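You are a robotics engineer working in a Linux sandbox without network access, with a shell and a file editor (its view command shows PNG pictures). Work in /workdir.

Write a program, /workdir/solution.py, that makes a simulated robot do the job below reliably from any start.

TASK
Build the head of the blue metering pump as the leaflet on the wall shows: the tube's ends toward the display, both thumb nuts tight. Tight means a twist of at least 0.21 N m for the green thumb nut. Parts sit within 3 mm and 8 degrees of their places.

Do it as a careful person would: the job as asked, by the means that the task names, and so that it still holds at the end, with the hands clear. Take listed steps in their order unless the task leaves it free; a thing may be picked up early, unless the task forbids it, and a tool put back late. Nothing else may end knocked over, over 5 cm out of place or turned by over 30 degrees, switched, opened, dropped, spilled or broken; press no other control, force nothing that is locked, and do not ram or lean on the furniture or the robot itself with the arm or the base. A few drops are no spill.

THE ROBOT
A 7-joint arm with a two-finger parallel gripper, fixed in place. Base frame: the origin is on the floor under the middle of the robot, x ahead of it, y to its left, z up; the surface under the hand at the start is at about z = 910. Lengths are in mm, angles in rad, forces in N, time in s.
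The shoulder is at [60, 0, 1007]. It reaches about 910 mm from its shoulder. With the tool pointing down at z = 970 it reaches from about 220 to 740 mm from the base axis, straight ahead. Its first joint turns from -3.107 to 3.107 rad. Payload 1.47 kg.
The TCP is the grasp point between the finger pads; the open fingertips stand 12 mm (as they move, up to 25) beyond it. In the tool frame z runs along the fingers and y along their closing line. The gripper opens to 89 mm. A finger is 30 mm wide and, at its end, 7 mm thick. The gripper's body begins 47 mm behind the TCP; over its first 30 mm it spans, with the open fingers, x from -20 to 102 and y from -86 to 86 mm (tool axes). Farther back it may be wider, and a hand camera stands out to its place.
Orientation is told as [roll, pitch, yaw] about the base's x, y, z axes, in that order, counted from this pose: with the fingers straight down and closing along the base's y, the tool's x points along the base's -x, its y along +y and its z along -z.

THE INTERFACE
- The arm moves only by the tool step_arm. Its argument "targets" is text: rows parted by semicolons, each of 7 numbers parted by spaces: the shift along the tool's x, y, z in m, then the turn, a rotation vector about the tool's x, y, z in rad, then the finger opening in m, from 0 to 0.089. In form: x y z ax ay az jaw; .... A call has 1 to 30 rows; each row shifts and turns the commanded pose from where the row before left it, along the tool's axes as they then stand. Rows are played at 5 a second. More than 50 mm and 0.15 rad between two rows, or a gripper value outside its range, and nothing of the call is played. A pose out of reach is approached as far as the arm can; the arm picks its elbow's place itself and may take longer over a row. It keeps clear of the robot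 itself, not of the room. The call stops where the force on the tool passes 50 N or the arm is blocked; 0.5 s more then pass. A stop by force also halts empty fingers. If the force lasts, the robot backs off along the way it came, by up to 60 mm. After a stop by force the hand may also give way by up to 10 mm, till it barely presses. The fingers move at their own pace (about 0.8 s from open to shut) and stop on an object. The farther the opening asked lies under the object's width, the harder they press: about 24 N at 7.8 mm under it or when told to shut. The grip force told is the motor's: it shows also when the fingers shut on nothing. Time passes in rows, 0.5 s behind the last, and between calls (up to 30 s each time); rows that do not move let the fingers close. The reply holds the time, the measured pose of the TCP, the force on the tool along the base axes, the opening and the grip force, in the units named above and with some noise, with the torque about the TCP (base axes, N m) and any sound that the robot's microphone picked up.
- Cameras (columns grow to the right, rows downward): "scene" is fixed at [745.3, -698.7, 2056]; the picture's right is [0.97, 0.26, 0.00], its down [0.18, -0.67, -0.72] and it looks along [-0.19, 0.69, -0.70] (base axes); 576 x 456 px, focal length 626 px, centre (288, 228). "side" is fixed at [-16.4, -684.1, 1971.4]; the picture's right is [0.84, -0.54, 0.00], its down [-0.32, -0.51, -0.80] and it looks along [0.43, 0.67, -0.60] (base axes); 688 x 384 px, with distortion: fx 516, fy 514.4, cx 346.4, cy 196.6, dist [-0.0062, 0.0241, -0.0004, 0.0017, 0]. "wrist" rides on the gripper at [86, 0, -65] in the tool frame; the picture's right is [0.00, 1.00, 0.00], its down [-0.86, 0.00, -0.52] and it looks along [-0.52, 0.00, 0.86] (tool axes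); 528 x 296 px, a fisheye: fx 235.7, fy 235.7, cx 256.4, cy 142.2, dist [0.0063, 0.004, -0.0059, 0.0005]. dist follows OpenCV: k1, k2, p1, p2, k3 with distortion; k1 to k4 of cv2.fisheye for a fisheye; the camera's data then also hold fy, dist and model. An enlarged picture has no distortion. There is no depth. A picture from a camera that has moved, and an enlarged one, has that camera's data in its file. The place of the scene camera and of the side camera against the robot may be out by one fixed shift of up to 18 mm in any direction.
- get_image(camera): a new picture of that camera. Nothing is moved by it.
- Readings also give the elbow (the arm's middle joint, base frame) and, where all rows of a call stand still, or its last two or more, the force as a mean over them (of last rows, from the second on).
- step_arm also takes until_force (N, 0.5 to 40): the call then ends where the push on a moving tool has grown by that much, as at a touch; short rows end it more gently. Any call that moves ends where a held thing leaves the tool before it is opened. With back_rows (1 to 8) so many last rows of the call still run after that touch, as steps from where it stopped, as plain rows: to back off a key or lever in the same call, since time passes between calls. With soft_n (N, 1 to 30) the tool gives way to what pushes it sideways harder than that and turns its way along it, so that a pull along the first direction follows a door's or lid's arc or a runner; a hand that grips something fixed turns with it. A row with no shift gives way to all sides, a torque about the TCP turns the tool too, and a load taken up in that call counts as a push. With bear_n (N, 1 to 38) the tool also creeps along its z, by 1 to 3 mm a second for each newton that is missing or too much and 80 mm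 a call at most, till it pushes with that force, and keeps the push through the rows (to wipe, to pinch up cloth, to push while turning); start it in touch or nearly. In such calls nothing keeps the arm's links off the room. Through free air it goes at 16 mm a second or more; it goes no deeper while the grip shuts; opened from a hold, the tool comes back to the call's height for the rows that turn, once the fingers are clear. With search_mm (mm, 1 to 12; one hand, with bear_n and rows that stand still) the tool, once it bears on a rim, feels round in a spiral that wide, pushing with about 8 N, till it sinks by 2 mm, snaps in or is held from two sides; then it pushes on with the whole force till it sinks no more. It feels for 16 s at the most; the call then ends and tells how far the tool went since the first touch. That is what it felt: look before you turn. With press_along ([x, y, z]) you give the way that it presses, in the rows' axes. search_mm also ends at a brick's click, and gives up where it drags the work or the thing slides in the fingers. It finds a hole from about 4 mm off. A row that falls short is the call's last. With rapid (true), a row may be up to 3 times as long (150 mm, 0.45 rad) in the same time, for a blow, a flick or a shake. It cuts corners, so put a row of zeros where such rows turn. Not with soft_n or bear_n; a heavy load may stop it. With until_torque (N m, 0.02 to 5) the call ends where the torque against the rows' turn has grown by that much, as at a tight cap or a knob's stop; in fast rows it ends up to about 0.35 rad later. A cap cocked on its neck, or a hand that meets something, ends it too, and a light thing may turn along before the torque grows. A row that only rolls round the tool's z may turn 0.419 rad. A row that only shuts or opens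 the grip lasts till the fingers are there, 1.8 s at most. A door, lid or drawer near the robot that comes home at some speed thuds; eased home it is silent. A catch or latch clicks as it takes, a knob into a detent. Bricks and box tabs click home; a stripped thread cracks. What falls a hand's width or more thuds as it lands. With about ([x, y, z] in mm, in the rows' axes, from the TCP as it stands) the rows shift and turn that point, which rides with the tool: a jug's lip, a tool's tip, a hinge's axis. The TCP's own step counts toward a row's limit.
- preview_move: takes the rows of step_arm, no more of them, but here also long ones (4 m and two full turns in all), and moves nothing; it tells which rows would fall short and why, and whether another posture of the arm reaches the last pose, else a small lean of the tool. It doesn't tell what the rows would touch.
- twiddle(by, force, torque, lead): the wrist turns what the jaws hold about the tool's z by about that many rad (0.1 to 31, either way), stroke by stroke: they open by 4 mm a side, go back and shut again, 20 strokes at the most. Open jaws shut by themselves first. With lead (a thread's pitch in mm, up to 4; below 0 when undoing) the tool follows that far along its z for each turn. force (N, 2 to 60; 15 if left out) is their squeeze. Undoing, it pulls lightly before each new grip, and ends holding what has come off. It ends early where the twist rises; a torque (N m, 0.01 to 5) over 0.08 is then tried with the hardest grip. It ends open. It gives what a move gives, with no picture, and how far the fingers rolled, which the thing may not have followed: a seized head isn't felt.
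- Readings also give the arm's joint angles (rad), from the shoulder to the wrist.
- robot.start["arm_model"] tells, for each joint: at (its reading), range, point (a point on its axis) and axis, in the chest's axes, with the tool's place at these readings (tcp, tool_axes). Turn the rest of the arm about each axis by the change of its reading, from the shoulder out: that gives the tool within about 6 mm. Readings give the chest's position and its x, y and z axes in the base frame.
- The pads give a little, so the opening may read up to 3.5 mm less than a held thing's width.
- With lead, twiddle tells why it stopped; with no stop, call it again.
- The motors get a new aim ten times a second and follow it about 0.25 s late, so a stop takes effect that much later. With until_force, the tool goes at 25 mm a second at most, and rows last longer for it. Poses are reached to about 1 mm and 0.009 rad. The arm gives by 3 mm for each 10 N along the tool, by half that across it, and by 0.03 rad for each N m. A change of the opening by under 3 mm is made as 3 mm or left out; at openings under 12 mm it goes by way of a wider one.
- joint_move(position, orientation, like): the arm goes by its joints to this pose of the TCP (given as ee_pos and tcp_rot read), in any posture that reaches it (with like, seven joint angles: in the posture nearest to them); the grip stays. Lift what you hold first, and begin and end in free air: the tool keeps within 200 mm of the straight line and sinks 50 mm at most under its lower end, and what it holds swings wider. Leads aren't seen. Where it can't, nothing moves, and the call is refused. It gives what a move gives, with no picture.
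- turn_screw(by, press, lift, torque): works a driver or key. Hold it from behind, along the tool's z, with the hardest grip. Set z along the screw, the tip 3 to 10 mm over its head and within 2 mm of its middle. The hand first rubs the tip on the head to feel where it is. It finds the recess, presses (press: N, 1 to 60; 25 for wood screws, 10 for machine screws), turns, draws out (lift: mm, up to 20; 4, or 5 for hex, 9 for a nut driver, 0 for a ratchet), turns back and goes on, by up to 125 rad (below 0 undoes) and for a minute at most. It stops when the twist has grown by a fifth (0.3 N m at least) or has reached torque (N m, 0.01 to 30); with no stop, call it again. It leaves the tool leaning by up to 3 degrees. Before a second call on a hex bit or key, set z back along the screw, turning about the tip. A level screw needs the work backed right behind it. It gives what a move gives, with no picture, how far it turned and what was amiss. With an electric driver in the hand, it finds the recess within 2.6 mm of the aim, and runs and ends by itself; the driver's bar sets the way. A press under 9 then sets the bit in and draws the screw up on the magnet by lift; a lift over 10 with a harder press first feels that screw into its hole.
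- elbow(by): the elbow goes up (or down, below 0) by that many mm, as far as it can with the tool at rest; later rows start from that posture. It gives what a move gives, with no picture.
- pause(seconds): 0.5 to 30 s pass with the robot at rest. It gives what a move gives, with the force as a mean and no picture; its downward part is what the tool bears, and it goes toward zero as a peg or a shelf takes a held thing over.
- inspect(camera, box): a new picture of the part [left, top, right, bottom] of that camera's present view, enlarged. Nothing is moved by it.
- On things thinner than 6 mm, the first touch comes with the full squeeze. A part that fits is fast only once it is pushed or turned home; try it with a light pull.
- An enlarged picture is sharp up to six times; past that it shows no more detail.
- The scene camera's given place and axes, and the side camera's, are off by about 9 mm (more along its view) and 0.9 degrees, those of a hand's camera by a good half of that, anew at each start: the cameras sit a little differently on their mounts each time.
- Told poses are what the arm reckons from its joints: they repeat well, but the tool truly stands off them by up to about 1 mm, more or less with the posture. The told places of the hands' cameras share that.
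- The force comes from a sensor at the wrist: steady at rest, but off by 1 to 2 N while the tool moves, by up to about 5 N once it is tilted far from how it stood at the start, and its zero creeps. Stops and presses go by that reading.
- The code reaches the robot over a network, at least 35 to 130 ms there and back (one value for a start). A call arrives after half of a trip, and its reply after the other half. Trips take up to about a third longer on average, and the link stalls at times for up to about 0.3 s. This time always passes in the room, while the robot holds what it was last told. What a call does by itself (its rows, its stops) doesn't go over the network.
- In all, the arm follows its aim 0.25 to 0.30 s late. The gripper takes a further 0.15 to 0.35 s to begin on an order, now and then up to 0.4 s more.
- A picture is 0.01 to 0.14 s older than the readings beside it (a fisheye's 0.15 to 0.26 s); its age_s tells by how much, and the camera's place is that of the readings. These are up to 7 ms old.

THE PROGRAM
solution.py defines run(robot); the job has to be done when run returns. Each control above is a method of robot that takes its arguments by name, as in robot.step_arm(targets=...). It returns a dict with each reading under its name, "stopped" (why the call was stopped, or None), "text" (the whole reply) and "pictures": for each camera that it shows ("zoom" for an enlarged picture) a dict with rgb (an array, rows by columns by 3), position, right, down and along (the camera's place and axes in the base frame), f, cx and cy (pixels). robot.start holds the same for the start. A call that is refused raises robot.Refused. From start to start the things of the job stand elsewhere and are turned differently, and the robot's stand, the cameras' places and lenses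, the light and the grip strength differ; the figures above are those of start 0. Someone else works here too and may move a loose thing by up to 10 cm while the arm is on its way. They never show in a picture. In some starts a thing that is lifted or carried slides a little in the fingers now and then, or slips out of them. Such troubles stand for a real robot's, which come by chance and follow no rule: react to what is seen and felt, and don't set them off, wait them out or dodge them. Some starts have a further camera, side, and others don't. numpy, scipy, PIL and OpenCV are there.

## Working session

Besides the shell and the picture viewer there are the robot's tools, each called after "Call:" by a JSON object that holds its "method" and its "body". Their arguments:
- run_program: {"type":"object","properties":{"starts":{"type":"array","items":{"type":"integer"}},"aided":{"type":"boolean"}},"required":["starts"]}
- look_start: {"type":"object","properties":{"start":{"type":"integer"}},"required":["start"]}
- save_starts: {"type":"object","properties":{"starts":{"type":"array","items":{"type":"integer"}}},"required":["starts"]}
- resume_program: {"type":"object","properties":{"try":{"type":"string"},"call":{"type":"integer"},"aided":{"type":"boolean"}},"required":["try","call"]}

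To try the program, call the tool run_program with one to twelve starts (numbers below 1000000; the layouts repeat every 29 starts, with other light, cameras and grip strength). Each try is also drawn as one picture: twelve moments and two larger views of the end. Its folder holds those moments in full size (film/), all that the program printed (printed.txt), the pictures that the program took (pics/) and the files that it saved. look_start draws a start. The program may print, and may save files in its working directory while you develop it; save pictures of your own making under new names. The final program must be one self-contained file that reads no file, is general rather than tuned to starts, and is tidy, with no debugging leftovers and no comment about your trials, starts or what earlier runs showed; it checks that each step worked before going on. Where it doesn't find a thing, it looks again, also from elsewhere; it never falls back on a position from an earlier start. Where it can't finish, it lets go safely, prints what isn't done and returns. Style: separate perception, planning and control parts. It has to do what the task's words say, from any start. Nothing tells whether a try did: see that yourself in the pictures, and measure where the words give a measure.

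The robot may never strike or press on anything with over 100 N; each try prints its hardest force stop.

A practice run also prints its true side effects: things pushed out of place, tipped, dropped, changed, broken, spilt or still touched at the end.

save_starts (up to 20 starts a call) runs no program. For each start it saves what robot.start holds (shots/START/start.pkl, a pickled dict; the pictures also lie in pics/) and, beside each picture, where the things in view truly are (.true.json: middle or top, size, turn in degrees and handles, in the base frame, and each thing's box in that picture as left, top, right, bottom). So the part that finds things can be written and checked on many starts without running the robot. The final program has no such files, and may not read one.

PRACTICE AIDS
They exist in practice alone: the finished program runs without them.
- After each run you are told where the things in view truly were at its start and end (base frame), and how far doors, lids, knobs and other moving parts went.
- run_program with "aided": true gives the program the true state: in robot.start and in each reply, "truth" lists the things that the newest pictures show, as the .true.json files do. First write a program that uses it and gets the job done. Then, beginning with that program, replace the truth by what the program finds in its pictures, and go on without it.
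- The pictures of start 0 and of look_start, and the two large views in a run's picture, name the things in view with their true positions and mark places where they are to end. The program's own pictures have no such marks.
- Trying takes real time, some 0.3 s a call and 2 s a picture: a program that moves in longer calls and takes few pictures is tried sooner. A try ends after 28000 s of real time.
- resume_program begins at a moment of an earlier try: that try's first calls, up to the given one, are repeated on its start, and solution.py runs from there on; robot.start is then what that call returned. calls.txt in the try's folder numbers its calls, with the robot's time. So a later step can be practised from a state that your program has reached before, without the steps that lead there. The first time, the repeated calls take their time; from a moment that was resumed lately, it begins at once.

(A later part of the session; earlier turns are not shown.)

Call:
{"method": "run_program", "body": {"starts": [24,28,48,49,50,51,52,53,54,55,56,57]}}

```text
start 24: the program ran to its end; ended at 630 s after 309 calls; force stops 0; side effects: none; picture: runs/050_start24/film.png
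truly, at the start (base frame, mm): yellow pump rotor middle [64.0, 567.0, 924.0], turned -127.0 degrees; pump roller middle [307.0, 516.0, 919.0], turned 91.0 degrees; pump roller middle [266.0, 473.0, 919.0], turned -9.0 degrees; pump roller middle [194.0, 468.0, 919.0], turned -82.0 degrees; pump roller middle [90.0, 624.0, 919.0], turned 155.0 degrees; red tube cassette middle [-15.0, 673.0, 925.0], turned -99.0 degrees; clear pump cover middle [145.0, 788.0, 931.0], turned -55.0 degrees; green thumb nut middle [452.0, 520.0, 918.0], turned 100.0 degrees; green thumb nut middle [127.0, 490.0, 918.0], turned 80.0 degrees; dirty beaker middle [509.0, 453.0, 946.0], turned 15.0 degrees
truly, at the end (base frame, mm): yellow pump rotor middle [244.0, 626.0, 992.0], turned -134.0 degrees; pump roller middle [259.0, 641.0, 997.0], turned 75.0 degrees; pump roller middle [228.0, 610.0, 997.0], turned 9.0 degrees; pump roller middle [260.0, 611.0, 997.0], turned -61.0 degrees; pump roller middle [228.0, 641.0, 997.0], turned -163.0 degrees; red tube cassette middle [244.0, 627.0, 993.0], turned -45.0 degrees; clear pump cover middle [244.0, 626.0, 1011.0], turned -45.0 degrees; green thumb nut middle [206.0, 663.0, 1028.0], turned 147.0 degrees; green thumb nut middle [281.0, 588.0, 1022.0], turned 51.0 degrees; metering pump middle [244.0, 626.0, 971.0], turned -45.0 degrees; cover rest middle [145.0, 788.0, 919.0], turned -55.0 degrees; medium measuring cylinder middle [438.0, 764.0, 1010.0], turned -45.0 degrees; dirty beaker middle [509.0, 453.0, 946.0], turned 15.0 degrees
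truly, parts that move: kitchen scale tare button slides from 0 (shut) to 2 (open) mm: -0 at the start, -0 to -0 on the way, -0 at the end
cassette: the fingers met something beside it | thumb nut: the hand was stopped on its way | thumb nut: the hand was stopped on its way | thumb nut: the hand was stopped on its way | thumb nut: the hand was stopped on its way | thumb nut: the hand was stopped on its way | thumb nut: the hand was stopped on its way | thumb nut: the hand was stopped on its way | thumb nut: the hand was stopped on its way | thumb nut: the hand was stopped on its way | Not done: thumb nut.

start 28: the program ran to its end; ended at 749 s after 433 calls; force stops 0; side effects: none; picture: runs/050_start28/film.png
truly, at the start (base frame, mm): yellow pump rotor middle [138.0, 500.0, 924.0], turned -41.0 degrees; pump roller middle [531.0, 373.0, 919.0], turned -165.0 degrees; pump roller middle [396.0, 409.0, 919.0], turned -129.0 degrees; pump roller middle [436.0, 391.0, 919.0], turned 145.0 degrees; pump roller middle [422.0, 478.0, 919.0], turned -52.0 degrees; red tube cassette middle [173.0, 674.0, 925.0], turned 161.0 degrees; clear pump cover middle [314.0, 781.0, 931.0], turned -45.0 degrees; green thumb nut middle [319.0, 465.0, 918.0], turned -13.0 degrees; green thumb nut middle [335.0, 300.0, 918.0], turned 147.0 degrees
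truly, at the end (base frame, mm): yellow pump rotor middle [350.0, 590.0, 992.0], turned -44.0 degrees; pump roller middle [366.0, 575.0, 997.0], turned -180.0 degrees; pump roller middle [334.0, 606.0, 997.0], turned 12.0 degrees; pump roller middle [335.0, 575.0, 997.0], turned 167.0 degrees; pump roller middle [365.0, 606.0, 997.0], turned -37.0 degrees; red tube cassette middle [172.0, 673.0, 925.0], turned 167.0 degrees; clear pump cover middle [314.0, 781.0, 931.0], turned -45.0 degrees; green thumb nut middle [319.0, 465.0, 918.0], turned -13.0 degrees; green thumb nut middle [335.0, 300.0, 918.0], turned 147.0 degrees; metering pump middle [350.0, 591.0, 971.0], turned -45.0 degrees; cover rest middle [314.0, 781.0, 919.0], turned -45.0 degrees
truly, parts that move: kitchen scale tare button slides from 0 (shut) to 2 (open) mm: -0 at the start, -0 to -0 on the way, -0 at the end; top wide drawer slides from 0 (shut) to 420 (open) mm: 0 at the start, 0 to 0 on the way, 0 at the end; middle wide drawer slides from 0 (shut) to 420 (open) mm: 0 at the start, 0 to 0 on the way, 0 at the end
cassette: the hand was stopped on its way | cassette: there is no free way for the hand | cassette: the hand was stopped on its way | cassette: there is no free way for the hand | cassette: there is no free way for the hand | cassette: the hand was stopped on its way | cassette: there is no free way for the hand | cassette: the hand was stopped on its way | cassette: there is no free way for the hand | Not done: cassette, cover, thumb nut, thumb nut.

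start 48: the program ran to its end; ended at 903 s after 354 calls; force stops 0; side effects: none; picture: runs/050_start48/film.png
truly, at the start (base frame, mm): yellow pump rotor middle [334.0, 81.0, 924.0], turned -114.0 degrees; pump roller middle [540.0, 183.0, 919.0], turned 163.0 degrees; pump roller middle [414.0, -80.0, 919.0], turned 147.0 degrees; pump roller middle [419.0, -37.0, 919.0], turned -154.0 degrees; pump roller middle [334.0, -139.0, 919.0], turned -66.0 degrees; red tube cassette middle [357.0, 238.0, 925.0], turned 162.0 degrees; clear pump cover middle [603.0, 282.0, 931.0], turned -107.0 degrees; green thumb nut middle [544.0, -73.0, 918.0], turned 110.0 degrees; green thumb nut middle [654.0, 14.0, 918.0], turned 29.0 degrees; metering pump middle [515.0, 70.0, 971.0], turned -90.0 degrees; dirty beaker middle [580.0, -240.0, 946.0], turned -30.0 degrees; medium measuring cylinder middle [750.0, 30.0, 1010.0], turned -90.0 degrees
truly, at the end (base frame, mm): yellow pump rotor middle [515.0, 70.0, 992.0], turned -89.0 degrees; pump roller middle [537.0, 71.0, 997.0], turned 168.0 degrees; pump roller middle [493.0, 70.0, 997.0], turned 147.0 degrees; pump roller middle [515.0, 92.0, 997.0], turned -147.0 degrees; pump roller middle [515.0, 49.0, 997.0], turned 78.0 degrees; red tube cassette middle [516.0, 70.0, 993.0], turned -89.0 degrees; clear pump cover middle [515.0, 70.0, 1011.0], turned -89.0 degrees; green thumb nut middle [516.0, 17.0, 1022.0], turned 104.0 degrees; green thumb nut middle [514.0, 123.0, 1022.0], turned 1.0 degrees; metering pump middle [515.0, 70.0, 971.0], turned -89.0 degrees; medium measuring cylinder middle [750.0, 30.0, 1010.0], turned -90.0 degrees; cover rest middle [603.0, 282.0, 919.0],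 turned -107.0 degrees; kitchen scale tare button middle [714.0, 215.0, 929.0], slid to -0.0 (shut 0.0, open 2.0); leaflet middle [945.0, 185.0, 1285.0], turned -90.0 degrees; kitchen scale middle [800.0, 270.0, 919.0], turned -90.0 degrees; reagent bottle cap middle [900.0, 10.0, 1040.0], turned -98.0 degrees
truly, parts that move: kitchen scale tare button slides from 0 (shut) to 2 (open) mm: -0 at the start, -0 to -0 on the way, -0 at the end
rotor: it slipped out of the fingers | roller: it is not between the fingers | roller: it slipped out of the fingers | The pump head is built.

start 49: the program ran to its end; ended at 724 s after 265 calls; force stops 0; side effects: none; picture: runs/050_start49/film.png
truly, at the start (base frame, mm): yellow pump rotor middle [302.0, 261.0, 924.0], turned 74.0 degrees; pump roller middle [485.0, 35.0, 919.0], turned -72.0 degrees; pump roller middle [404.0, 257.0, 919.0], turned -172.0 degrees; pump roller middle [431.0, 67.0, 919.0], turned -171.0 degrees; pump roller middle [359.0, 139.0, 919.0], turned -20.0 degrees; red tube cassette middle [372.0, 429.0, 925.0], turned -134.0 degrees; clear pump cover middle [624.0, 427.0, 931.0], turned -78.0 degrees; green thumb nut middle [499.0, 95.0, 918.0], turned -129.0 degrees; green thumb nut middle [506.0, 356.0, 918.0], turned 156.0 degrees
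truly, at the end (base frame, mm): yellow pump rotor middle [515.0, 220.0, 992.0], turned 89.0 degrees; pump roller middle [515.0, 198.0, 997.0], turned -79.0 degrees; pump roller middle [537.0, 219.0, 997.0], turned -174.0 degrees; pump roller middle [515.0, 241.0, 997.0], turned -167.0 degrees; pump roller middle [493.0, 220.0, 997.0], turned -12.0 degrees; red tube cassette middle [515.0, 220.0, 993.0], turned -90.0 degrees; clear pump cover middle [514.0, 220.0, 1011.0], turned -90.0 degrees; green thumb nut middle [514.0, 167.0, 1022.0], turned -149.0 degrees; green thumb nut middle [515.0, 273.0, 1022.0], turned 141.0 degrees; metering pump middle [515.0, 220.0, 971.0], turned -90.0 degrees; medium measuring cylinder middle [750.0, 180.0, 1010.0], turned -90.0 degrees; cover rest middle [624.0, 427.0, 919.0], turned -78.0 degrees; kitchen scale tare button middle [714.0, 365.0, 929.0], slid to -0.0 (shut 0.0, open 2.0); leaflet middle [945.0, 335.0, 1285.0], turned -90.0 degrees; kitchen scale middle [800.0, 420.0, 919.0], turned -90.0 degrees; reagent bottle cap middle [900.0, 160.0, 1040.0], turned -98.0 degrees
truly, parts that move: kitchen scale tare button slides from 0 (shut) to 2 (open) mm: -0 at the start, -0 to -0 on the way, -0 at the end; top wide drawer slides from 0 (shut) to 420 (open) mm: 0 at the start, 0 to 0 on the way, 0 at the end; middle wide drawer slides from 0 (shut) to 420 (open) mm: 0 at the start, 0 to 0 on the way, 0 at the end
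roller: it slipped out of the fingers | The pump head is built.

start 50: the program ran to its end; ended at 781 s after 265 calls; force stops 0; side effects: none; picture: runs/050_start50/film.png
truly, at the start (base frame, mm): yellow pump rotor middle [442.0, -42.0, 924.0], turned 171.0 degrees; pump roller middle [286.0, 163.0, 919.0], turned 174.0 degrees; pump roller middle [352.0, -112.0, 919.0], turned 134.0 degrees; pump roller middle [402.0, 52.0, 919.0], turned -91.0 degrees; pump roller middle [340.0, 67.0, 919.0], turned -122.0 degrees; red tube cassette middle [351.0, 342.0, 925.0], turned 151.0 degrees; clear pump cover middle [530.0, 342.0, 931.0], turned -86.0 degrees; green thumb nut middle [341.0, 222.0, 918.0], turned 117.0 degrees; green thumb nut middle [595.0, 34.0, 918.0], turned -99.0 degrees; metering pump middle [465.0, 170.0, 971.0], turned -90.0 degrees; cover rest middle [530.0, 342.0, 919.0], turned -86.0 degrees
truly, at the end (base frame, mm): yellow pump rotor middle [465.0, 170.0, 992.0], turned 180.0 degrees; pump roller middle [465.0, 192.0, 997.0], turned 78.0 degrees; pump roller middle [465.0, 148.0, 997.0], turned 136.0 degrees; pump roller middle [487.0, 170.0, 997.0], turned -90.0 degrees; pump roller middle [443.0, 170.0, 997.0], turned -151.0 degrees; red tube cassette middle [466.0, 170.0, 993.0], turned -90.0 degrees; clear pump cover middle [465.0, 170.0, 1011.0], turned -90.0 degrees; green thumb nut middle [465.0, 117.0, 1022.0], turned 104.0 degrees; green thumb nut middle [465.0, 223.0, 1022.0], turned -121.0 degrees; metering pump middle [465.0, 170.0, 971.0], turned -90.0 degrees; cover rest middle [530.0, 342.0, 919.0], turned -86.0 degrees; medium measuring cylinder middle [700.0, 130.0, 1010.0], turned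 -90.0 degrees; kitchen scale tare button middle [664.0, 315.0, 929.0], slid to -0.0 (shut 0.0, open 2.0); leaflet middle [895.0, 285.0, 1285.0], turned -90.0 degrees; kitchen scale middle [750.0, 370.0, 919.0], turned -90.0 degrees; reagent bottle cap middle [850.0, 110.0, 1040.0], turned -98.0 degrees
truly, parts that move: kitchen scale tare button slides from 0 (shut) to 2 (open) mm: -0 at the start, -0 to -0 on the way, -0 at the end
roller: it is not between the fingers | The pump head is built.

start 51: the program ran to its end; ended at 829 s after 300 calls; force stops 0; side effects: none; picture: runs/050_start51/film.png
truly, at the start (base frame, mm): yellow pump rotor middle [266.0, -272.0, 924.0], turned 68.0 degrees; pump roller middle [328.0, -397.0, 919.0], turned 40.0 degrees; pump roller middle [319.0, -483.0, 919.0], turned -27.0 degrees; pump roller middle [459.0, -207.0, 919.0], turned 161.0 degrees; pump roller middle [332.0, -329.0, 919.0], turned -176.0 degrees; red tube cassette middle [526.0, -110.0, 925.0], turned 90.0 degrees; clear pump cover middle [672.0, -263.0, 931.0], turned -166.0 degrees; green thumb nut middle [386.0, -221.0, 918.0], turned -81.0 degrees; green thumb nut middle [472.0, -480.0, 918.0], turned 169.0 degrees; metering pump middle [449.0, -350.0, 971.0], turned -135.0 degrees; dirty beaker middle [276.0, -615.0, 946.0], turned -75.0 degrees
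truly, at the end (base frame, mm): yellow pump rotor middle [449.0, -348.0, 992.0], turned 46.0 degrees; pump roller middle [464.0, -332.0, 997.0], turned 53.0 degrees; pump roller middle [434.0, -333.0, 997.0], turned -9.0 degrees; pump roller middle [434.0, -364.0, 997.0], turned -120.0 degrees; pump roller middle [464.0, -363.0, 997.0], turned -168.0 degrees; red tube cassette middle [450.0, -349.0, 993.0], turned -133.0 degrees; clear pump cover middle [449.0, -348.0, 1011.0], turned -134.0 degrees; green thumb nut middle [485.0, -310.0, 1022.0], turned -81.0 degrees; green thumb nut middle [412.0, -386.0, 1022.0], turned 164.0 degrees; metering pump middle [449.0, -348.0, 971.0], turned -134.0 degrees; medium measuring cylinder middle [587.0, -544.0, 1010.0], turned -135.0 degrees; cover rest middle [672.0, -263.0, 919.0], turned -166.0 degrees; kitchen scale tare button middle [692.0, -388.0, 929.0], slid to -0.0 (shut 0.0, open 2.0); leaflet middle [834.0, -572.0, 1285.0], turned -135.0 degrees; kitchen scale middle [792.0, -410.0, 919.0], turned -135.0 degrees; reagent bottle cap middle [679.0, -665.0, 1040.0], turned -143.0 degrees
truly, parts that move: kitchen scale tare button slides from 0 (shut) to 2 (open) mm: -0 at the start, -0 to -0 on the way, -0 at the end; top wide drawer slides from 0 (shut) to 420 (open) mm: 0 at the start, 0 to 0 on the way, 0 at the end; middle wide drawer slides from 0 (shut) to 420 (open) mm: 0 at the start, 0 to 0 on the way, 0 at the end
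roller: it is no longer where it lay | cassette: it is not seen at its seat | The pump head is built.

start 52: the program ran to its end; ended at 872 s after 279 calls; force stops 0; side effects: none; picture: runs/050_start52/film.png
truly, at the start (base frame, mm): yellow pump rotor middle [18.0, 618.0, 924.0], turned 159.0 degrees; pump roller middle [151.0, 542.0, 919.0], turned -45.0 degrees; pump roller middle [453.0, 321.0, 919.0], turned -78.0 degrees; pump roller middle [108.0, 519.0, 919.0], turned 93.0 degrees; pump roller middle [233.0, 320.0, 919.0], turned -57.0 degrees; red tube cassette middle [144.0, 379.0, 925.0], turned 116.0 degrees; clear pump cover middle [205.0, 730.0, 931.0], turned -18.0 degrees; green thumb nut middle [462.0, 381.0, 918.0], turned -118.0 degrees; green thumb nut middle [328.0, 333.0, 918.0], turned -153.0 degrees; metering pump middle [279.0, 520.0, 971.0], turned -45.0 degrees
truly, at the end (base frame, mm): yellow pump rotor middle [279.0, 520.0, 992.0], turned 134.0 degrees; pump roller middle [294.0, 535.0, 997.0], turned -90.0 degrees; pump roller middle [294.0, 504.0, 997.0], turned -118.0 degrees; pump roller middle [263.0, 536.0, 997.0], turned 78.0 degrees; pump roller middle [263.0, 505.0, 997.0], turned -72.0 degrees; red tube cassette middle [280.0, 519.0, 993.0], turned -45.0 degrees; clear pump cover middle [280.0, 519.0, 1011.0], turned -45.0 degrees; green thumb nut middle [241.0, 557.0, 1022.0], turned -152.0 degrees; green thumb nut middle [316.0, 482.0, 1022.0], turned -145.0 degrees; metering pump middle [279.0, 519.0, 971.0], turned -45.0 degrees; medium measuring cylinder middle [474.0, 658.0, 1010.0], turned -45.0 degrees; cover rest middle [205.0, 731.0, 919.0], turned -18.0 degrees; kitchen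 scale tare button middle [317.0, 763.0, 929.0], slid to -0.0 (shut 0.0, open 2.0); dirty beaker middle [544.0, 347.0, 946.0], turned 15.0 degrees
truly, parts that move: kitchen scale tare button slides from 0 (shut) to 2 (open) mm: -0 at the start, -0 to -0 on the way, -0 at the end; top wide drawer slides from 0 (shut) to 420 (open) mm: 0 at the start, 0 to 0 on the way, 0 at the end; middle wide drawer slides from 0 (shut) to 420 (open) mm: 0 at the start, 0 to 0 on the way, 0 at the end
thumb nut: it is not seen in the fingers | The pump head is built.

start 53: the program ran to its end; ended at 972 s after 523 calls; force stops 0; side effects: none; picture: runs/050_start53/film.png
truly, at the start (base frame, mm): yellow pump rotor middle [64.0, 567.0, 924.0], turned -127.0 degrees; pump roller middle [307.0, 516.0, 919.0], turned 91.0 degrees; pump roller middle [266.0, 473.0, 919.0], turned -9.0 degrees; pump roller middle [194.0, 468.0, 919.0], turned -82.0 degrees; pump roller middle [90.0, 624.0, 919.0], turned 155.0 degrees; red tube cassette middle [-15.0, 673.0, 925.0], turned -99.0 degrees; clear pump cover middle [145.0, 788.0, 931.0], turned -55.0 degrees; green thumb nut middle [452.0, 520.0, 918.0], turned 100.0 degrees; green thumb nut middle [127.0, 490.0, 918.0], turned 80.0 degrees; metering pump middle [244.0, 626.0, 971.0], turned -45.0 degrees
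truly, at the end (base frame, mm): yellow pump rotor middle [244.0, 626.0, 992.0], turned -134.0 degrees; pump roller middle [259.0, 642.0, 997.0], turned 64.0 degrees; pump roller middle [229.0, 610.0, 997.0], turned 11.0 degrees; pump roller middle [260.0, 611.0, 997.0], turned -62.0 degrees; pump roller middle [228.0, 641.0, 997.0], turned -164.0 degrees; red tube cassette middle [244.0, 627.0, 993.0], turned -45.0 degrees; clear pump cover middle [244.0, 625.0, 1011.0], turned -45.0 degrees; green thumb nut middle [206.0, 663.0, 1028.0], turned 175.0 degrees; green thumb nut middle [281.0, 588.0, 1022.0], turned 57.0 degrees; metering pump middle [244.0, 626.0, 971.0], turned -45.0 degrees; cover rest middle [145.0, 788.0, 919.0], turned -55.0 degrees; medium measuring cylinder middle [438.0, 764.0, 1010.0], turned -45.0 degrees; dirty beaker middle [509.0, 453.0, 946.0], turned 15.0 degrees
truly, parts that move: kitchen scale tare button slides from 0 (shut) to 2 (open) mm: -0 at the start, -0 to -0 on the way, -0 at the end; middle wide drawer slides from 0 (shut) to 420 (open) mm: 0 at the start, 0 to 0 on the way, 0 at the end
thumb nut: the hand was stopped on its way | thumb nut: the hand was stopped on its way | thumb nut: the hand was stopped on its way | thumb nut: the hand was stopped on its way | thumb nut: the hand was stopped on its way | thumb nut: the hand was stopped on its way | thumb nut: the hand was stopped on its way | thumb nut: the hand was stopped on its way | thumb nut: the hand was stopped on its way | Not done: thumb nut.

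start 54: the program ran to its end; ended at 761 s after 269 calls; force stops 0; side effects: none; picture: runs/050_start54/film.png
truly, at the start (base frame, mm): yellow pump rotor middle [405.0, 198.0, 924.0], turned -122.0 degrees; pump roller middle [284.0, 167.0, 919.0], turned -7.0 degrees; pump roller middle [278.0, 72.0, 919.0], turned 109.0 degrees; pump roller middle [292.0, 32.0, 919.0], turned 32.0 degrees; pump roller middle [386.0, -75.0, 919.0], turned -104.0 degrees; red tube cassette middle [298.0, 310.0, 925.0], turned -4.0 degrees; clear pump cover middle [571.0, 257.0, 931.0], turned -75.0 degrees; green thumb nut middle [635.0, 151.0, 918.0], turned 161.0 degrees; green thumb nut middle [492.0, -137.0, 918.0], turned 144.0 degrees; dirty beaker middle [530.0, -240.0, 946.0], turned -30.0 degrees; metering pump middle [465.0, 70.0, 971.0], turned -90.0 degrees
truly, at the end (base frame, mm): yellow pump rotor middle [465.0, 70.0, 992.0], turned -90.0 degrees; pump roller middle [465.0, 48.0, 997.0], turned -11.0 degrees; pump roller middle [443.0, 70.0, 997.0], turned 110.0 degrees; pump roller middle [465.0, 91.0, 997.0], turned -2.0 degrees; pump roller middle [486.0, 69.0, 997.0], turned -104.0 degrees; red tube cassette middle [465.0, 69.0, 993.0], turned -90.0 degrees; clear pump cover middle [465.0, 70.0, 1011.0], turned -90.0 degrees; green thumb nut middle [464.0, 17.0, 1022.0], turned 138.0 degrees; green thumb nut middle [465.0, 123.0, 1022.0], turned 129.0 degrees; metering pump middle [465.0, 70.0, 971.0], turned -90.0 degrees; medium measuring cylinder middle [700.0, 30.0, 1010.0], turned -90.0 degrees; cover rest middle [571.0, 257.0, 919.0], turned -75.0 degrees; kitchen scale tare button middle [664.0, 215.0, 929.0],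 slid to -0.0 (shut 0.0, open 2.0); leaflet middle [895.0, 185.0, 1285.0], turned -90.0 degrees; kitchen scale middle [750.0, 270.0, 919.0], turned -90.0 degrees; reagent bottle cap middle [850.0, 10.0, 1040.0], turned -98.0 degrees
truly, parts that move: kitchen scale tare button slides from 0 (shut) to 2 (open) mm: -0 at the start, -0 to -0 on the way, -0 at the end
rotor: it slipped out of the fingers | The pump head is built.

start 55: the program ran to its end; ended at 815 s after 263 calls; force stops 0; side effects: none; picture: runs/050_start55/film.png
truly, at the start (base frame, mm): yellow pump rotor middle [177.0, 440.0, 924.0], turned 69.0 degrees; pump roller middle [528.0, 294.0, 919.0], turned 59.0 degrees; pump roller middle [456.0, 368.0, 919.0], turned 105.0 degrees; pump roller middle [255.0, 558.0, 919.0], turned -6.0 degrees; pump roller middle [260.0, 378.0, 919.0], turned -46.0 degrees; red tube cassette middle [368.0, 204.0, 925.0], turned -16.0 degrees; clear pump cover middle [317.0, 640.0, 931.0], turned -51.0 degrees; green thumb nut middle [456.0, 294.0, 918.0], turned 31.0 degrees; green thumb nut middle [569.0, 474.0, 918.0], turned 106.0 degrees; metering pump middle [350.0, 449.0, 971.0], turned -45.0 degrees
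truly, at the end (base frame, mm): yellow pump rotor middle [350.0, 449.0, 992.0], turned 45.0 degrees; pump roller middle [366.0, 433.0, 997.0], turned 43.0 degrees; pump roller middle [335.0, 465.0, 997.0], turned 121.0 degrees; pump roller middle [335.0, 433.0, 997.0], turned -23.0 degrees; pump roller middle [365.0, 464.0, 997.0], turned -31.0 degrees; red tube cassette middle [351.0, 450.0, 993.0], turned -45.0 degrees; clear pump cover middle [350.0, 448.0, 1011.0], turned -46.0 degrees; green thumb nut middle [387.0, 412.0, 1022.0], turned 36.0 degrees; green thumb nut middle [312.0, 486.0, 1022.0], turned 100.0 degrees; metering pump middle [350.0, 449.0, 971.0], turned -45.0 degrees; cover rest middle [317.0, 640.0, 919.0], turned -51.0 degrees; medium measuring cylinder middle [544.0, 587.0, 1010.0], turned -45.0 degrees; kitchen scale tare button middle [388.0, 692.0, 929.0], slid to -0.0 (shut 0.0, open 2.0); leaflet middle [572.0, 834.0, 1285.0], turned -45.0 degrees
truly, parts that move: kitchen scale tare button slides from 0 (shut) to 2 (open) mm: -0 at the start, -0 to -0 on the way, -0 at the end
cover: it is not seen at its seat | The pump head is built.

start 56: the program ran to its end; ended at 662 s after 219 calls; force stops 0; side effects: none; picture: runs/050_start56/film.png
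truly, at the start (base frame, mm): yellow pump rotor middle [310.0, 358.0, 924.0], turned -124.0 degrees; pump roller middle [356.0, 407.0, 919.0], turned -53.0 degrees; pump roller middle [156.0, 435.0, 919.0], turned 11.0 degrees; pump roller middle [190.0, 374.0, 919.0], turned -138.0 degrees; pump roller middle [182.0, 306.0, 919.0], turned 85.0 degrees; red tube cassette middle [43.0, 612.0, 925.0], turned -122.0 degrees; clear pump cover middle [233.0, 723.0, 931.0], turned -28.0 degrees; green thumb nut middle [481.0, 521.0, 918.0], turned -124.0 degrees; green thumb nut middle [249.0, 300.0, 918.0], turned 94.0 degrees; metering pump middle [279.0, 520.0, 971.0], turned -45.0 degrees
truly, at the end (base frame, mm): yellow pump rotor middle [279.0, 520.0, 992.0], turned -46.0 degrees; pump roller middle [295.0, 535.0, 997.0], turned -44.0 degrees; pump roller middle [263.0, 536.0, 997.0], turned 63.0 degrees; pump roller middle [263.0, 505.0, 997.0], turned -118.0 degrees; pump roller middle [294.0, 504.0, 997.0], turned 98.0 degrees; red tube cassette middle [280.0, 521.0, 993.0], turned -45.0 degrees; clear pump cover middle [280.0, 520.0, 1011.0], turned -44.0 degrees; green thumb nut middle [317.0, 482.0, 1022.0], turned -118.0 degrees; green thumb nut middle [242.0, 557.0, 1022.0], turned 102.0 degrees; metering pump middle [279.0, 520.0, 971.0], turned -45.0 degrees; cover rest middle [233.0, 723.0, 919.0], turned -28.0 degrees; medium measuring cylinder middle [474.0, 658.0, 1010.0], turned -45.0 degrees; kitchen scale tare button middle [317.0, 763.0, 929.0], slid to -0.0 (shut 0.0, open 2.0); dirty beaker middle [544.0, 347.0, 946.0], turned 15.0 degrees
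truly, parts that move: kitchen scale tare button slides from 0 (shut) to 2 (open) mm: -0 at the start, -0 to -0 on the way, -0 at the end; top wide drawer slides from 0 (shut) to 420 (open) mm: 0 at the start, 0 to 0 on the way, 0 at the end; middle wide drawer slides from 0 (shut) to 420 (open) mm: 0 at the start, 0 to 0 on the way, 0 at the end
The pump head is built.

start 57: the program ran to its end; ended at 796 s after 464 calls; force stops 0; side effects: none; picture: runs/050_start57/film.png
truly, at the start (base frame, mm): yellow pump rotor middle [138.0, 500.0, 924.0], turned -41.0 degrees; pump roller middle [531.0, 373.0, 919.0], turned -165.0 degrees; pump roller middle [397.0, 409.0, 919.0], turned -129.0 degrees; pump roller middle [436.0, 391.0, 919.0], turned 145.0 degrees; pump roller middle [422.0, 478.0, 919.0], turned -52.0 degrees; red tube cassette middle [174.0, 674.0, 925.0], turned 161.0 degrees; clear pump cover middle [315.0, 781.0, 931.0], turned -45.0 degrees; green thumb nut middle [319.0, 465.0, 918.0], turned -13.0 degrees; green thumb nut middle [336.0, 300.0, 918.0], turned 147.0 degrees
truly, at the end (base frame, mm): yellow pump rotor middle [350.0, 590.0, 992.0], turned -45.0 degrees; pump roller middle [366.0, 575.0, 997.0], turned 180.0 degrees; pump roller middle [335.0, 606.0, 997.0], turned 9.0 degrees; pump roller middle [335.0, 575.0, 997.0], turned 167.0 degrees; pump roller middle [366.0, 606.0, 997.0], turned -34.0 degrees; red tube cassette middle [169.0, 667.0, 925.0], turned 161.0 degrees; clear pump cover middle [315.0, 781.0, 931.0], turned -45.0 degrees; green thumb nut middle [319.0, 465.0, 918.0], turned -13.0 degrees; green thumb nut middle [336.0, 300.0, 918.0], turned 147.0 degrees; metering pump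 middle [350.0, 590.0, 971.0], turned -45.0 degrees; cover rest middle [315.0, 781.0, 919.0], turned -45.0 degrees
truly, parts that move: kitchen scale tare button slides from 0 (shut) to 2 (open) mm: -0 at the start, -0 to -0 on the way, -0 at the end; top wide drawer slides from 0 (shut) to 420 (open) mm: 0 at the start, 0 to 0 on the way, 0 at the end; middle wide drawer slides from 0 (shut) to 420 (open) mm: 0 at the start, 0 to 0 on the way, 0 at the end
cassette: the hand was stopped on its way | cassette: there is no free way for the hand | cassette: the hand was stopped on its way | cassette: there is no free way for the hand | cassette: there is no free way for the hand | cassette: there is no free way for the hand | cassette: there is no free way for the hand | cassette: there is no free way for the hand | cassette: there is no free way for the hand | Not done: cassette, cover, thumb nut, thumb nut.
```

```bash
cd /workdir; sed -n '/install cassette/,$p' runs/050_start24/log.txt | cut -c1-220 | grep -v calibrate | head -62; echo; grep -E "^(24[5-9]|25[0-9]|26[0-9]) " runs/050_start24/joints.txt | cut -c1-260
```

```text
#124 t=188.0 install cassette at [261.1 608.1 1085.2 y-45 l9]
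  #125 plan_transfer: hand=[-32.3 608.8 946.9 y-99 l9] roll=-0.00 wind=-0.31 head=223 room=15.0 seat=[286.1 576.0 1015.5 y-45 l9]
  #127 identify: cassette off=[ 0.18 -0.7 ] at [-16.74 672.72 924.51] tilt=0 agree=0.98
  #129 t=197.3 step until_force=6 STOP=stopped in row 3: the arm was blocked (arm near the robot's body)  [-31.4, 608.1, 998.6] w=45.6 F=[0.4, 0.1, 0.1]
cassette: the fingers met something beside it
#129 t=197.3 let_go  at [-31.4 608.1 998.6 y-99 l9]
  #130 t=198.4 step  STOP=stopped in row 3: the arm was blocked (arm near the robot's body)  [-31.1, 608.2, 1050.5] w=45.6 F=[0.6, 0.0, 1.6]
#130 t=198.4 survey  at [-31.1 608.2 1050.5 y-99 l9]
  #165 map_bench: pump [242.7 625.9 978.3 y45 l-0] cov[143.7 787.6 931.4 y-55 l0]; cas[-16.2 673.3 925.4 y-99 l-0]; thu[126.8 489.9 918.3 y0 l0]; thu[450.3 520.7 918.3 y0 l0]
#165 t=232.1 install cassette at [227.3 572.7 1124.5 y3 l-0]
  #166 plan_transfer: hand=[-31.9 608.9 947.7 y81 l-9] roll=0.00 wind=2.83 head=222 room=15.0 seat=[286.0 575.6 1015.5 y135 l-9]
  #168 identify: cassette off=[-0.81 -0.66] at [-16.98 672.69 924.81] tilt=0 agree=1.00
  #171 refine: cassette off=[0.17 0.83 0.09] agree=0.84
#172 t=257.1 insert cassette at [-32.5 607.6 947.4 y81 l-9]
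  #175 fit: plate change=[0.1  0.07 0.16] -0.01 n=74 agree=1.00
  #176 find_in_hand: cassette change=[ 0.11 -0.52 -0.29] [-0.    0.22 -0.09] agree=0.77
  #180 t=279.2 step until_force=5 STOP=stopped in row 16: the force on the tool changed by as much as was ask  [287.0, 574.2, 1045.4] w=33.8 F=[-0.2, 0.0, -0.2]
  #181 t=284.6 step bear_n=6 search_mm=3 STOP=stopped in row 2: it sank and bears again, or is held from two sides  [286.2, 575.9, 1015.6] w=33.8 F=[0.9, -0.6, -0.5]
  #182 t=286.0 step soft_n=1.5 STOP=None  [286.3, 575.9, 1015.6] w=33.8 F=[0.2, -0.5, -0.4]
  #186 refine: cassette off=[-0.04  0.31 -0.25] agree=0.89
#186 t=289.6 install cover at [287.0 576.2 1087.9 y135 l-8]
  #188 t=292.4 elbo  STOP=None  [286.9, 576.2, 1088.2] w=67.6 F=[0.3, -0.6, -0.9]
  #188 plan_transfer: hand=[159.1 761.2 943.6 y-55 l17] roll=0.20 wind=0.74 head=56 room=12.6 seat=[262.6 602.7 1023.7 y-45 l17]
  #191 identify: cover off=[ 0.32 -0.05] at [144.05 787.6  930.94] tilt=0 agree=0.98
  #194 refine: cover off=[ 0.1   0.34 -0.38] agree=0.97
#195 t=306.4 insert cover at [159.1 761.4 943.9 y-55 l17]
  #197 fit: plate change=[-0.01 -0.26  0.  ] 0.00 n=34 agree=1.00
  #198 find_in_hand: cover change=[-0.24 -0.4   0.09] [-0.03  0.13 -0.03] agree=0.89
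  #205 refine: cover off=[ 0.43 -0.13 -0.51] agree=0.79
#205 t=322.7 install thumb nut at [262.9 602.6 1066.9 y-45 l17]
  #206 plan_transfer: hand=[126.8 486.1 940.2 y-90 l9] roll=-0.00 wind=0.14 head=352 room=15.0 seat=[279.3 584.6 1044.4 y-105 l9]
  #208 identify: thumb nut off=[-0.39 -0.13] at [126.42 489.79 918.18] tilt=0 agree=0.94
  #211 refine: thumb nut off=[-0.13  0.43 -0.08] agree=0.89
#212 t=335.7 insert thumb nut at [127.0 485.5 940.4 y-90 l8]
  #214 fit: plate change=[ 0.08  0.38 -0.06] 0.05 n=73 agree=1.00
  #215 find_in_hand: thumb nut change=[-0.21 -0.26 -0.12] [-0.01  0.02  0.  ] agree=0.81
  #222 refine: thumb nut off=[-0.24  0.59 -0.19] agree=0.87
#222 t=350.7 tighten thumb nut at [279.8 584.1 1080.9 y-105 l9]
  #226 t=419.8 twid  STOP=None  [280.9, 588.5, 1045.8] w=41.4 F=[0.5, -0.5, -0.6] fingers rolled: 18.675
  #229 t=491.9 twid  STOP=None  [280.3, 588.0, 1045.7] w=42.2 F=[0.4, -0.7, -0.6] fingers rolled: 18.85
  #232 t=514.4 twid  STOP=the twist at the wrist rose to the torque asked for  [280.6, 587.5, 1048.6] w=42.6 F=[0.5, -0.4, -0.8] fingers rolled: 0.471
  #235 refine: thumb nut off=[-0.64 -0.06 -0.05] agree=0.88
#235 t=516.8 install thumb nut at [280.3 587.8 1078.7 y-83 l-0]
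  #236 plan_transfer: hand=[442.9 520.7 940.4 y-180 l17] roll=-0.00 wind=-0.94 head=204 room=15.0 seat=[200.0 658.2 1044.5 y-135 l17]
  #238 identify: thumb nut off=[ 0.72 -0.46] at [451.04 520.26 918.23] tilt=0 agree=0.90
  LOW ELBOW 240 [28.9, 271.0, 1126.1]
  #241 refine: thumb nut off=[ 0.18 -0.15 -0.05] agree=0.72
#242 t=530.8 insert thumb nut at [443.0 520.3 940.8 y180 l17]
  #244 fit: plate change=[-0.25 -0.17 -0.01] -0.18 n=67 agree=1.00
  #245 find_in_hand: thumb nut change=[ 0.37 -0.11 -0.07] [-0.    0.01  0.01] agree=0.75
  #252 refine: thumb nut off=[ 0.25  0.26 -0.13] agree=0.84
#252 t=549.1 tighten thumb nut at [199.6 658.0 1080.9 y-135 l17]
thumb nut: the hand was stopped on its way
#255 t=555.0 let_go  at [198.5 631.5 1067.6 y-102 l-0]
#256 t=557.2 survey  at [172.8 514.2 1210.4 y-102 l-0]
  #291 map_bench: pump [242.8 625.7 978.3 y45 l-0] 
#291 t=590.4 install thumb nut at [229.2 578.0 1123.7 y3 l0]
  ALREADY SEATED thumb nut 6.0
#291 t=590.4 tighten thumb nut at [229.2 578.0 1123.7 y3 l0]
thumb nut: the hand was stopped on its way
#294 t=611.6 let_go  at [198.6 634.7 1063.7 y-102 l0]
#295 t=613.8 survey  at [172.5 517.0 1209.1 y-102 l0]

246 step [199.7, 657.5, 1070.0] [-0.002, 0.298, -2.354] [-1.213, -0.654, 2.281, 1.114, 0.365, 1.288, 0.41] [25.1, 205.8, 1218.9] 27.7 
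247 step [199.6, 657.4, 1068.2] [0.002, 0.302, -2.36] [-1.206, -0.656, 2.276, 1.121, 0.361, 1.283, 0.417] [24.0, 207.1, 1217.9] 27.7 
248 step [199.7, 657.5, 1065.8] [0.002, 0.302, -2.362] [-1.203, -0.656, 2.274, 1.129, 0.361, 1.276, 0.415] [23.0, 205.8, 1217.7] 27.7 
249 step [199.7, 657.2, 1050.9] [0.002, 0.304, -2.362] [-1.18, -0.654, 2.267, 1.185, 0.365, 1.229, 0.414] [19.0, 205.1, 1219.1] 27.4 
250 step [199.7, 657.9, 1049.1] [0.003, 0.304, -2.353] [-1.18, -0.654, 2.269, 1.19, 0.365, 1.223, 0.405] [19.0, 205.1, 1219.1] 36.5 
251 step [199.6, 658.0, 1080.9] [0.003, 0.303, -2.362] [-1.241, -0.656, 2.307, 1.065, 0.342, 1.321, 0.429] [30.0, 207.8, 1218.0] 36.5 
253 step [199.5, 658.0, 1080.8] [0.003, 0.304, -2.352] [-1.241, -0.653, 2.307, 1.068, 0.342, 1.318, 0.421] [30.0, 207.8, 1218.0] 39.5 
254 step [193.8, 610.0, 1084.4] [-0.005, -0.001, -1.791] [-1.501, -0.726, 2.468, 0.757, 0.44, 1.759, -0.161] [77.2, 227.0, 1199.1] 39.5 
255 step [198.5, 631.5, 1067.6] [-0.003, -0.002, -1.784] [-1.674, -0.92, 2.611, 0.403, 0.438, 1.864, -0.098] [112.9, 255.9, 1148.9] 39.5  out of reach, approached as far as the arm can: row 7 (row 7: the arm is stretched; short by 5.0 mm and 0.0 rad)
256 step [172.8, 514.2, 1210.4] [0.002, -0.002, -1.784] [-1.37, -0.485, 2.327, 0.768, 0.38, 2.0, -0.176] [64.1, 173.0, 1249.9] 39.5 
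257 step [205.5, 501.0, 1238.7] [0.002, 0.602, -1.85] [-0.997, 0.328, 2.463, 1.749, -0.326, 1.059, 0.213] [118.1, -29.1, 1297.9] 88.9 
259 step [179.0, 439.8, 1238.7] [-0.002, 0.654, -1.84] [-1.091, 0.586, 2.653, 1.981, -0.471, 1.065, 0.342] [139.0, -97.9, 1277.2] 88.9 
262 step [190.0, 405.9, 1239.2] [0.0, 0.204, -1.876] [-0.998, 0.291, 2.473, 1.522, -0.223, 1.646, 0.173] [112.0, -20.1, 1298.9] 88.9 
265 step [345.1, 401.3, 1238.9] [0.003, 0.246, -2.187] [-1.131, 0.049, 2.131, 1.351, -0.056, 1.571, 0.035] [95.2, 31.1, 1301.1] 88.9 
268 step [410.7, 517.6, 1239.1] [0.004, 0.401, -2.164] [-1.628, -0.496, 2.166, 0.883, 0.517, 1.536, -0.202] [112.9, 163.1, 1251.1] 88.9 
```

```bash
cd /workdir; sed -n '/install cassette/,$p' runs/050_start28/log.txt | cut -c1-220 | grep -v calibrate | head -36; echo; grep -E "^(12[5-9]|130) " runs/050_start28/joints.txt | cut -c1-260; grep map_bench runs/050_start28/log.txt | head -1 | cut -c1-600
```

```text
#125 t=201.6 install cassette at [353.4 575.0 1084.2 y-180 l9]
  #126 plan_transfer: hand=[232.7 661.0 947.3 y-19 l-17] roll=-0.00 wind=1.50 head=0 room=15.0 seat=[302.4 631.0 1015.1 y135 l-17]
  #126 plan_route: top=1085 room=1.5
  #127 t=218.2 step until_force=8 STOP=stopped in row 28: the force on the tool changed by as much as was ask  [235.4, 653.1, 964.9] w=46.0 F=[-0.2, -0.1, -0.1]
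cassette: the hand was stopped on its way
#127 t=218.2 let_go  at [235.4 653.1 964.9 y-22 l-17]
#128 t=221.0 survey  at [194.2 503.3 1209.8 y-22 l-17]
  #163 map_bench: pump [349.2 591.7 978.1 y45 l-0] cov[313.3 781.5 931.3 y-44 l-0]; cas[169.6 676.1 925.2 y160 l-0]; thu[318.8 466.0 918.1 y-0 l-0]; thu[335.1 301.9 918.1 y-0 l-0]
#163 t=258.2 install cassette at [322.2 537.3 1124.0 y-7 l0]
  #164 plan_transfer: hand=[228.9 659.9 947.3 y160 l17] roll=0.00 wind=-1.67 head=0 room=-5.2 seat=[302.3 631.3 1015.2 y-45 l17]
  #164 plan_route: top=1124 room=-4.5
cassette: there is no free way for the hand
#164 t=273.2 let_go  at [322.2 537.3 1124.1 y-7 l0]
#165 t=275.2 survey  at [290.8 474.4 1210.3 y-7 l0]
  #200 map_bench: pump [349.0 591.6 978.7 y45 l-0] cov[313.0 781.5 932.0 y-45 l0]; cas[169.8 676.1 925.8 y160 l-0]; thu[318.5 466.6 918.7 y0 l-0]; thu[335.0 302.5 918.7 y0 l-0]
#200 t=312.8 install cassette at [322.5 538.4 1124.0 y-7 l0]
  #201 plan_transfer: hand=[113.3 701.8 948.0 y160 l-9] roll=0.00 wind=-1.84 head=-12 room=15.0 seat=[389.2 544.5 1015.9 y-45 l-9]
  #201 plan_route: top=1124 room=0.3
  #203 t=347.0 step until_force=8 STOP=stopped in row 5: the force on the tool changed by as much as was aske  [119.0, 689.6, 963.1] w=44.8 F=[-0.5, -0.4, 2.2]
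cassette: the hand was stopped on its way
#203 t=347.0 let_go  at [119.0 689.6 963.1 y164 l-8]
#204 t=349.8 survey  at [104.9 534.4 1209.9 y163 l-8]
  #239 map_bench: pump [349.2 591.5 978.3 y45 l-0] cov[313.3 781.3 931.7 y-45 l0]; cas[170.7 674.1 925.4 y170 l-0]; thu[318.3 466.4 918.3 y0 l-0]; thu[335.0 302.3 918.3 y0 l0]
#239 t=386.4 install cassette at [322.6 536.8 1124.2 y-7 l-0]
  #240 plan_transfer: hand=[231.8 668.2 947.4 y170 l17] roll=0.00 wind=-1.50 head=16 room=5.6 seat=[302.3 631.1 1015.4 y-45 l17]
  #240 plan_route: top=1124 room=6.0
  LOW ELBOW 241 [56.1, 274.9, 1120.1]
  #243 identify: cassette off=[1.75 0.83] at [172.48 674.96 925.32] tilt=0 agree=0.84
  #246 refine: cassette off=[ 0.34 -0.5  -0.01] agree=0.73
#247 t=414.2 insert cassette at [233.9 667.6 948.1 y168 l17]
  #247 plan_route: top=1084 room=-6.7
cassette: there is no free way for the hand
#247 t=414.2 let_go  at [233.9 667.6 948.1 y168 l17]
#247 t=414.2 set_down  at [233.9 667.6 948.1 y168 l17]
  #247 plan_route: top=973 room=2.4
#251 t=425.2 survey  at [195.1 517.5 1210.2 y168 l17]

126 step [353.4, 575.1, 1084.0] [-0.003, 0.157, -3.136] [1.052, 0.668, 0.215, 0.792, -0.279, 1.632, 1.187] [160.1, 198.0, 1205.2] 46.0 
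127 step [235.4, 653.1, 964.9] [0.01, -0.292, -0.393] [1.244, 0.965, 0.485, 0.663, -0.67, 1.663, -1.229] [121.9, 261.0, 1136.0] 46.0 stopped in row 28: the force on the tool changed by as much as was asked; the commanded pose now lies on the row's line, as far
128 step [194.2, 503.3, 1209.8] [0.01, -0.292, -0.393] [1.162, 0.449, 0.559, 0.784, -0.559, 2.047, -1.302] [101.0, 164.0, 1251.9] 46.0 
129 step [291.7, 474.8, 1238.3] [-0.001, 0.604, -2.021] [0.571, -0.248, 0.452, 1.738, 0.176, 1.026, -0.12] [26.0, 5.1, 1303.0] 88.7 
  #38 map_bench: pump [348.9 591.5 978.1 y45 l-0] cov[313.3 781.3 931.4 y-44 l0]; cas[173.1 676.0 925.2 y161 l-0]; rot[137.4 501.8 924.2 y-42 l-0]; thu[318.4 465.8 918.1 y0 l-0]; thu[334.6 301.9 918.1 y0 l-0]; rol[421.2 479.3 919.1 y0 l-0]; rol[395.3 410.8 919.1 y0 l-0]; rol[530.1 374.8 919.1 y0 l-0]; rol[435.2 392.3 919.2 y-0 l-0]
```

```bash
cd /workdir; ls; wc -l src/*.py; ls dev; ls -d runs/* 2>/dev/null | tail -5
```

```text
dev
pics
runs
shots
solution.py
src
start0
   23 src/00_head.py
   88 src/10_geometry.py
   93 src/20_robot_model.py
  261 src/30_parts.py
   98 src/40_view.py
  145 src/42_outline.py
   83 src/44_pump.py
  212 src/46_bench.py
  247 src/50_plan.py
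  119 src/60_arm.py
  277 src/70_job.py
 1646 total
e1.py
e2.py
e3.py
e4.py
e5.py
e6.py
e7.py
e8.py
e9.py
ed.py
geo1.py
geo2.py
geo3.py
geo4.py
geo5.py
jl.py
jt.py
lib.py
log.py
m.png
m0.npy
m1.png
m10.npy
m2.png
m7.npy
mc.py
mod.py
montage.py
one.py
pic.py
rec.py
res.py
s1.py
t1.py
t10.py
t11.py
t12.py
t13.py
t14.py
t15.py
t16.py
t17.py
t18.py
t19.py
t2.py
t20.py
t21.py
t22.py
t23.py
t24.py
t25.py
t26.py
t27.py
t28.py
t29.py
t3.py
t30.py
t31.py
t32.py
t33.py
t34.py
t35.py
t36.py
t37.py
t38.py
t39.py
t4.py
t5.py
t6.py
t7.py
t8.py
t9.py
tile.py
truth.py
vis.py
runs/050_start53
runs/050_start54
runs/050_start55
runs/050_start56
runs/050_start57
```

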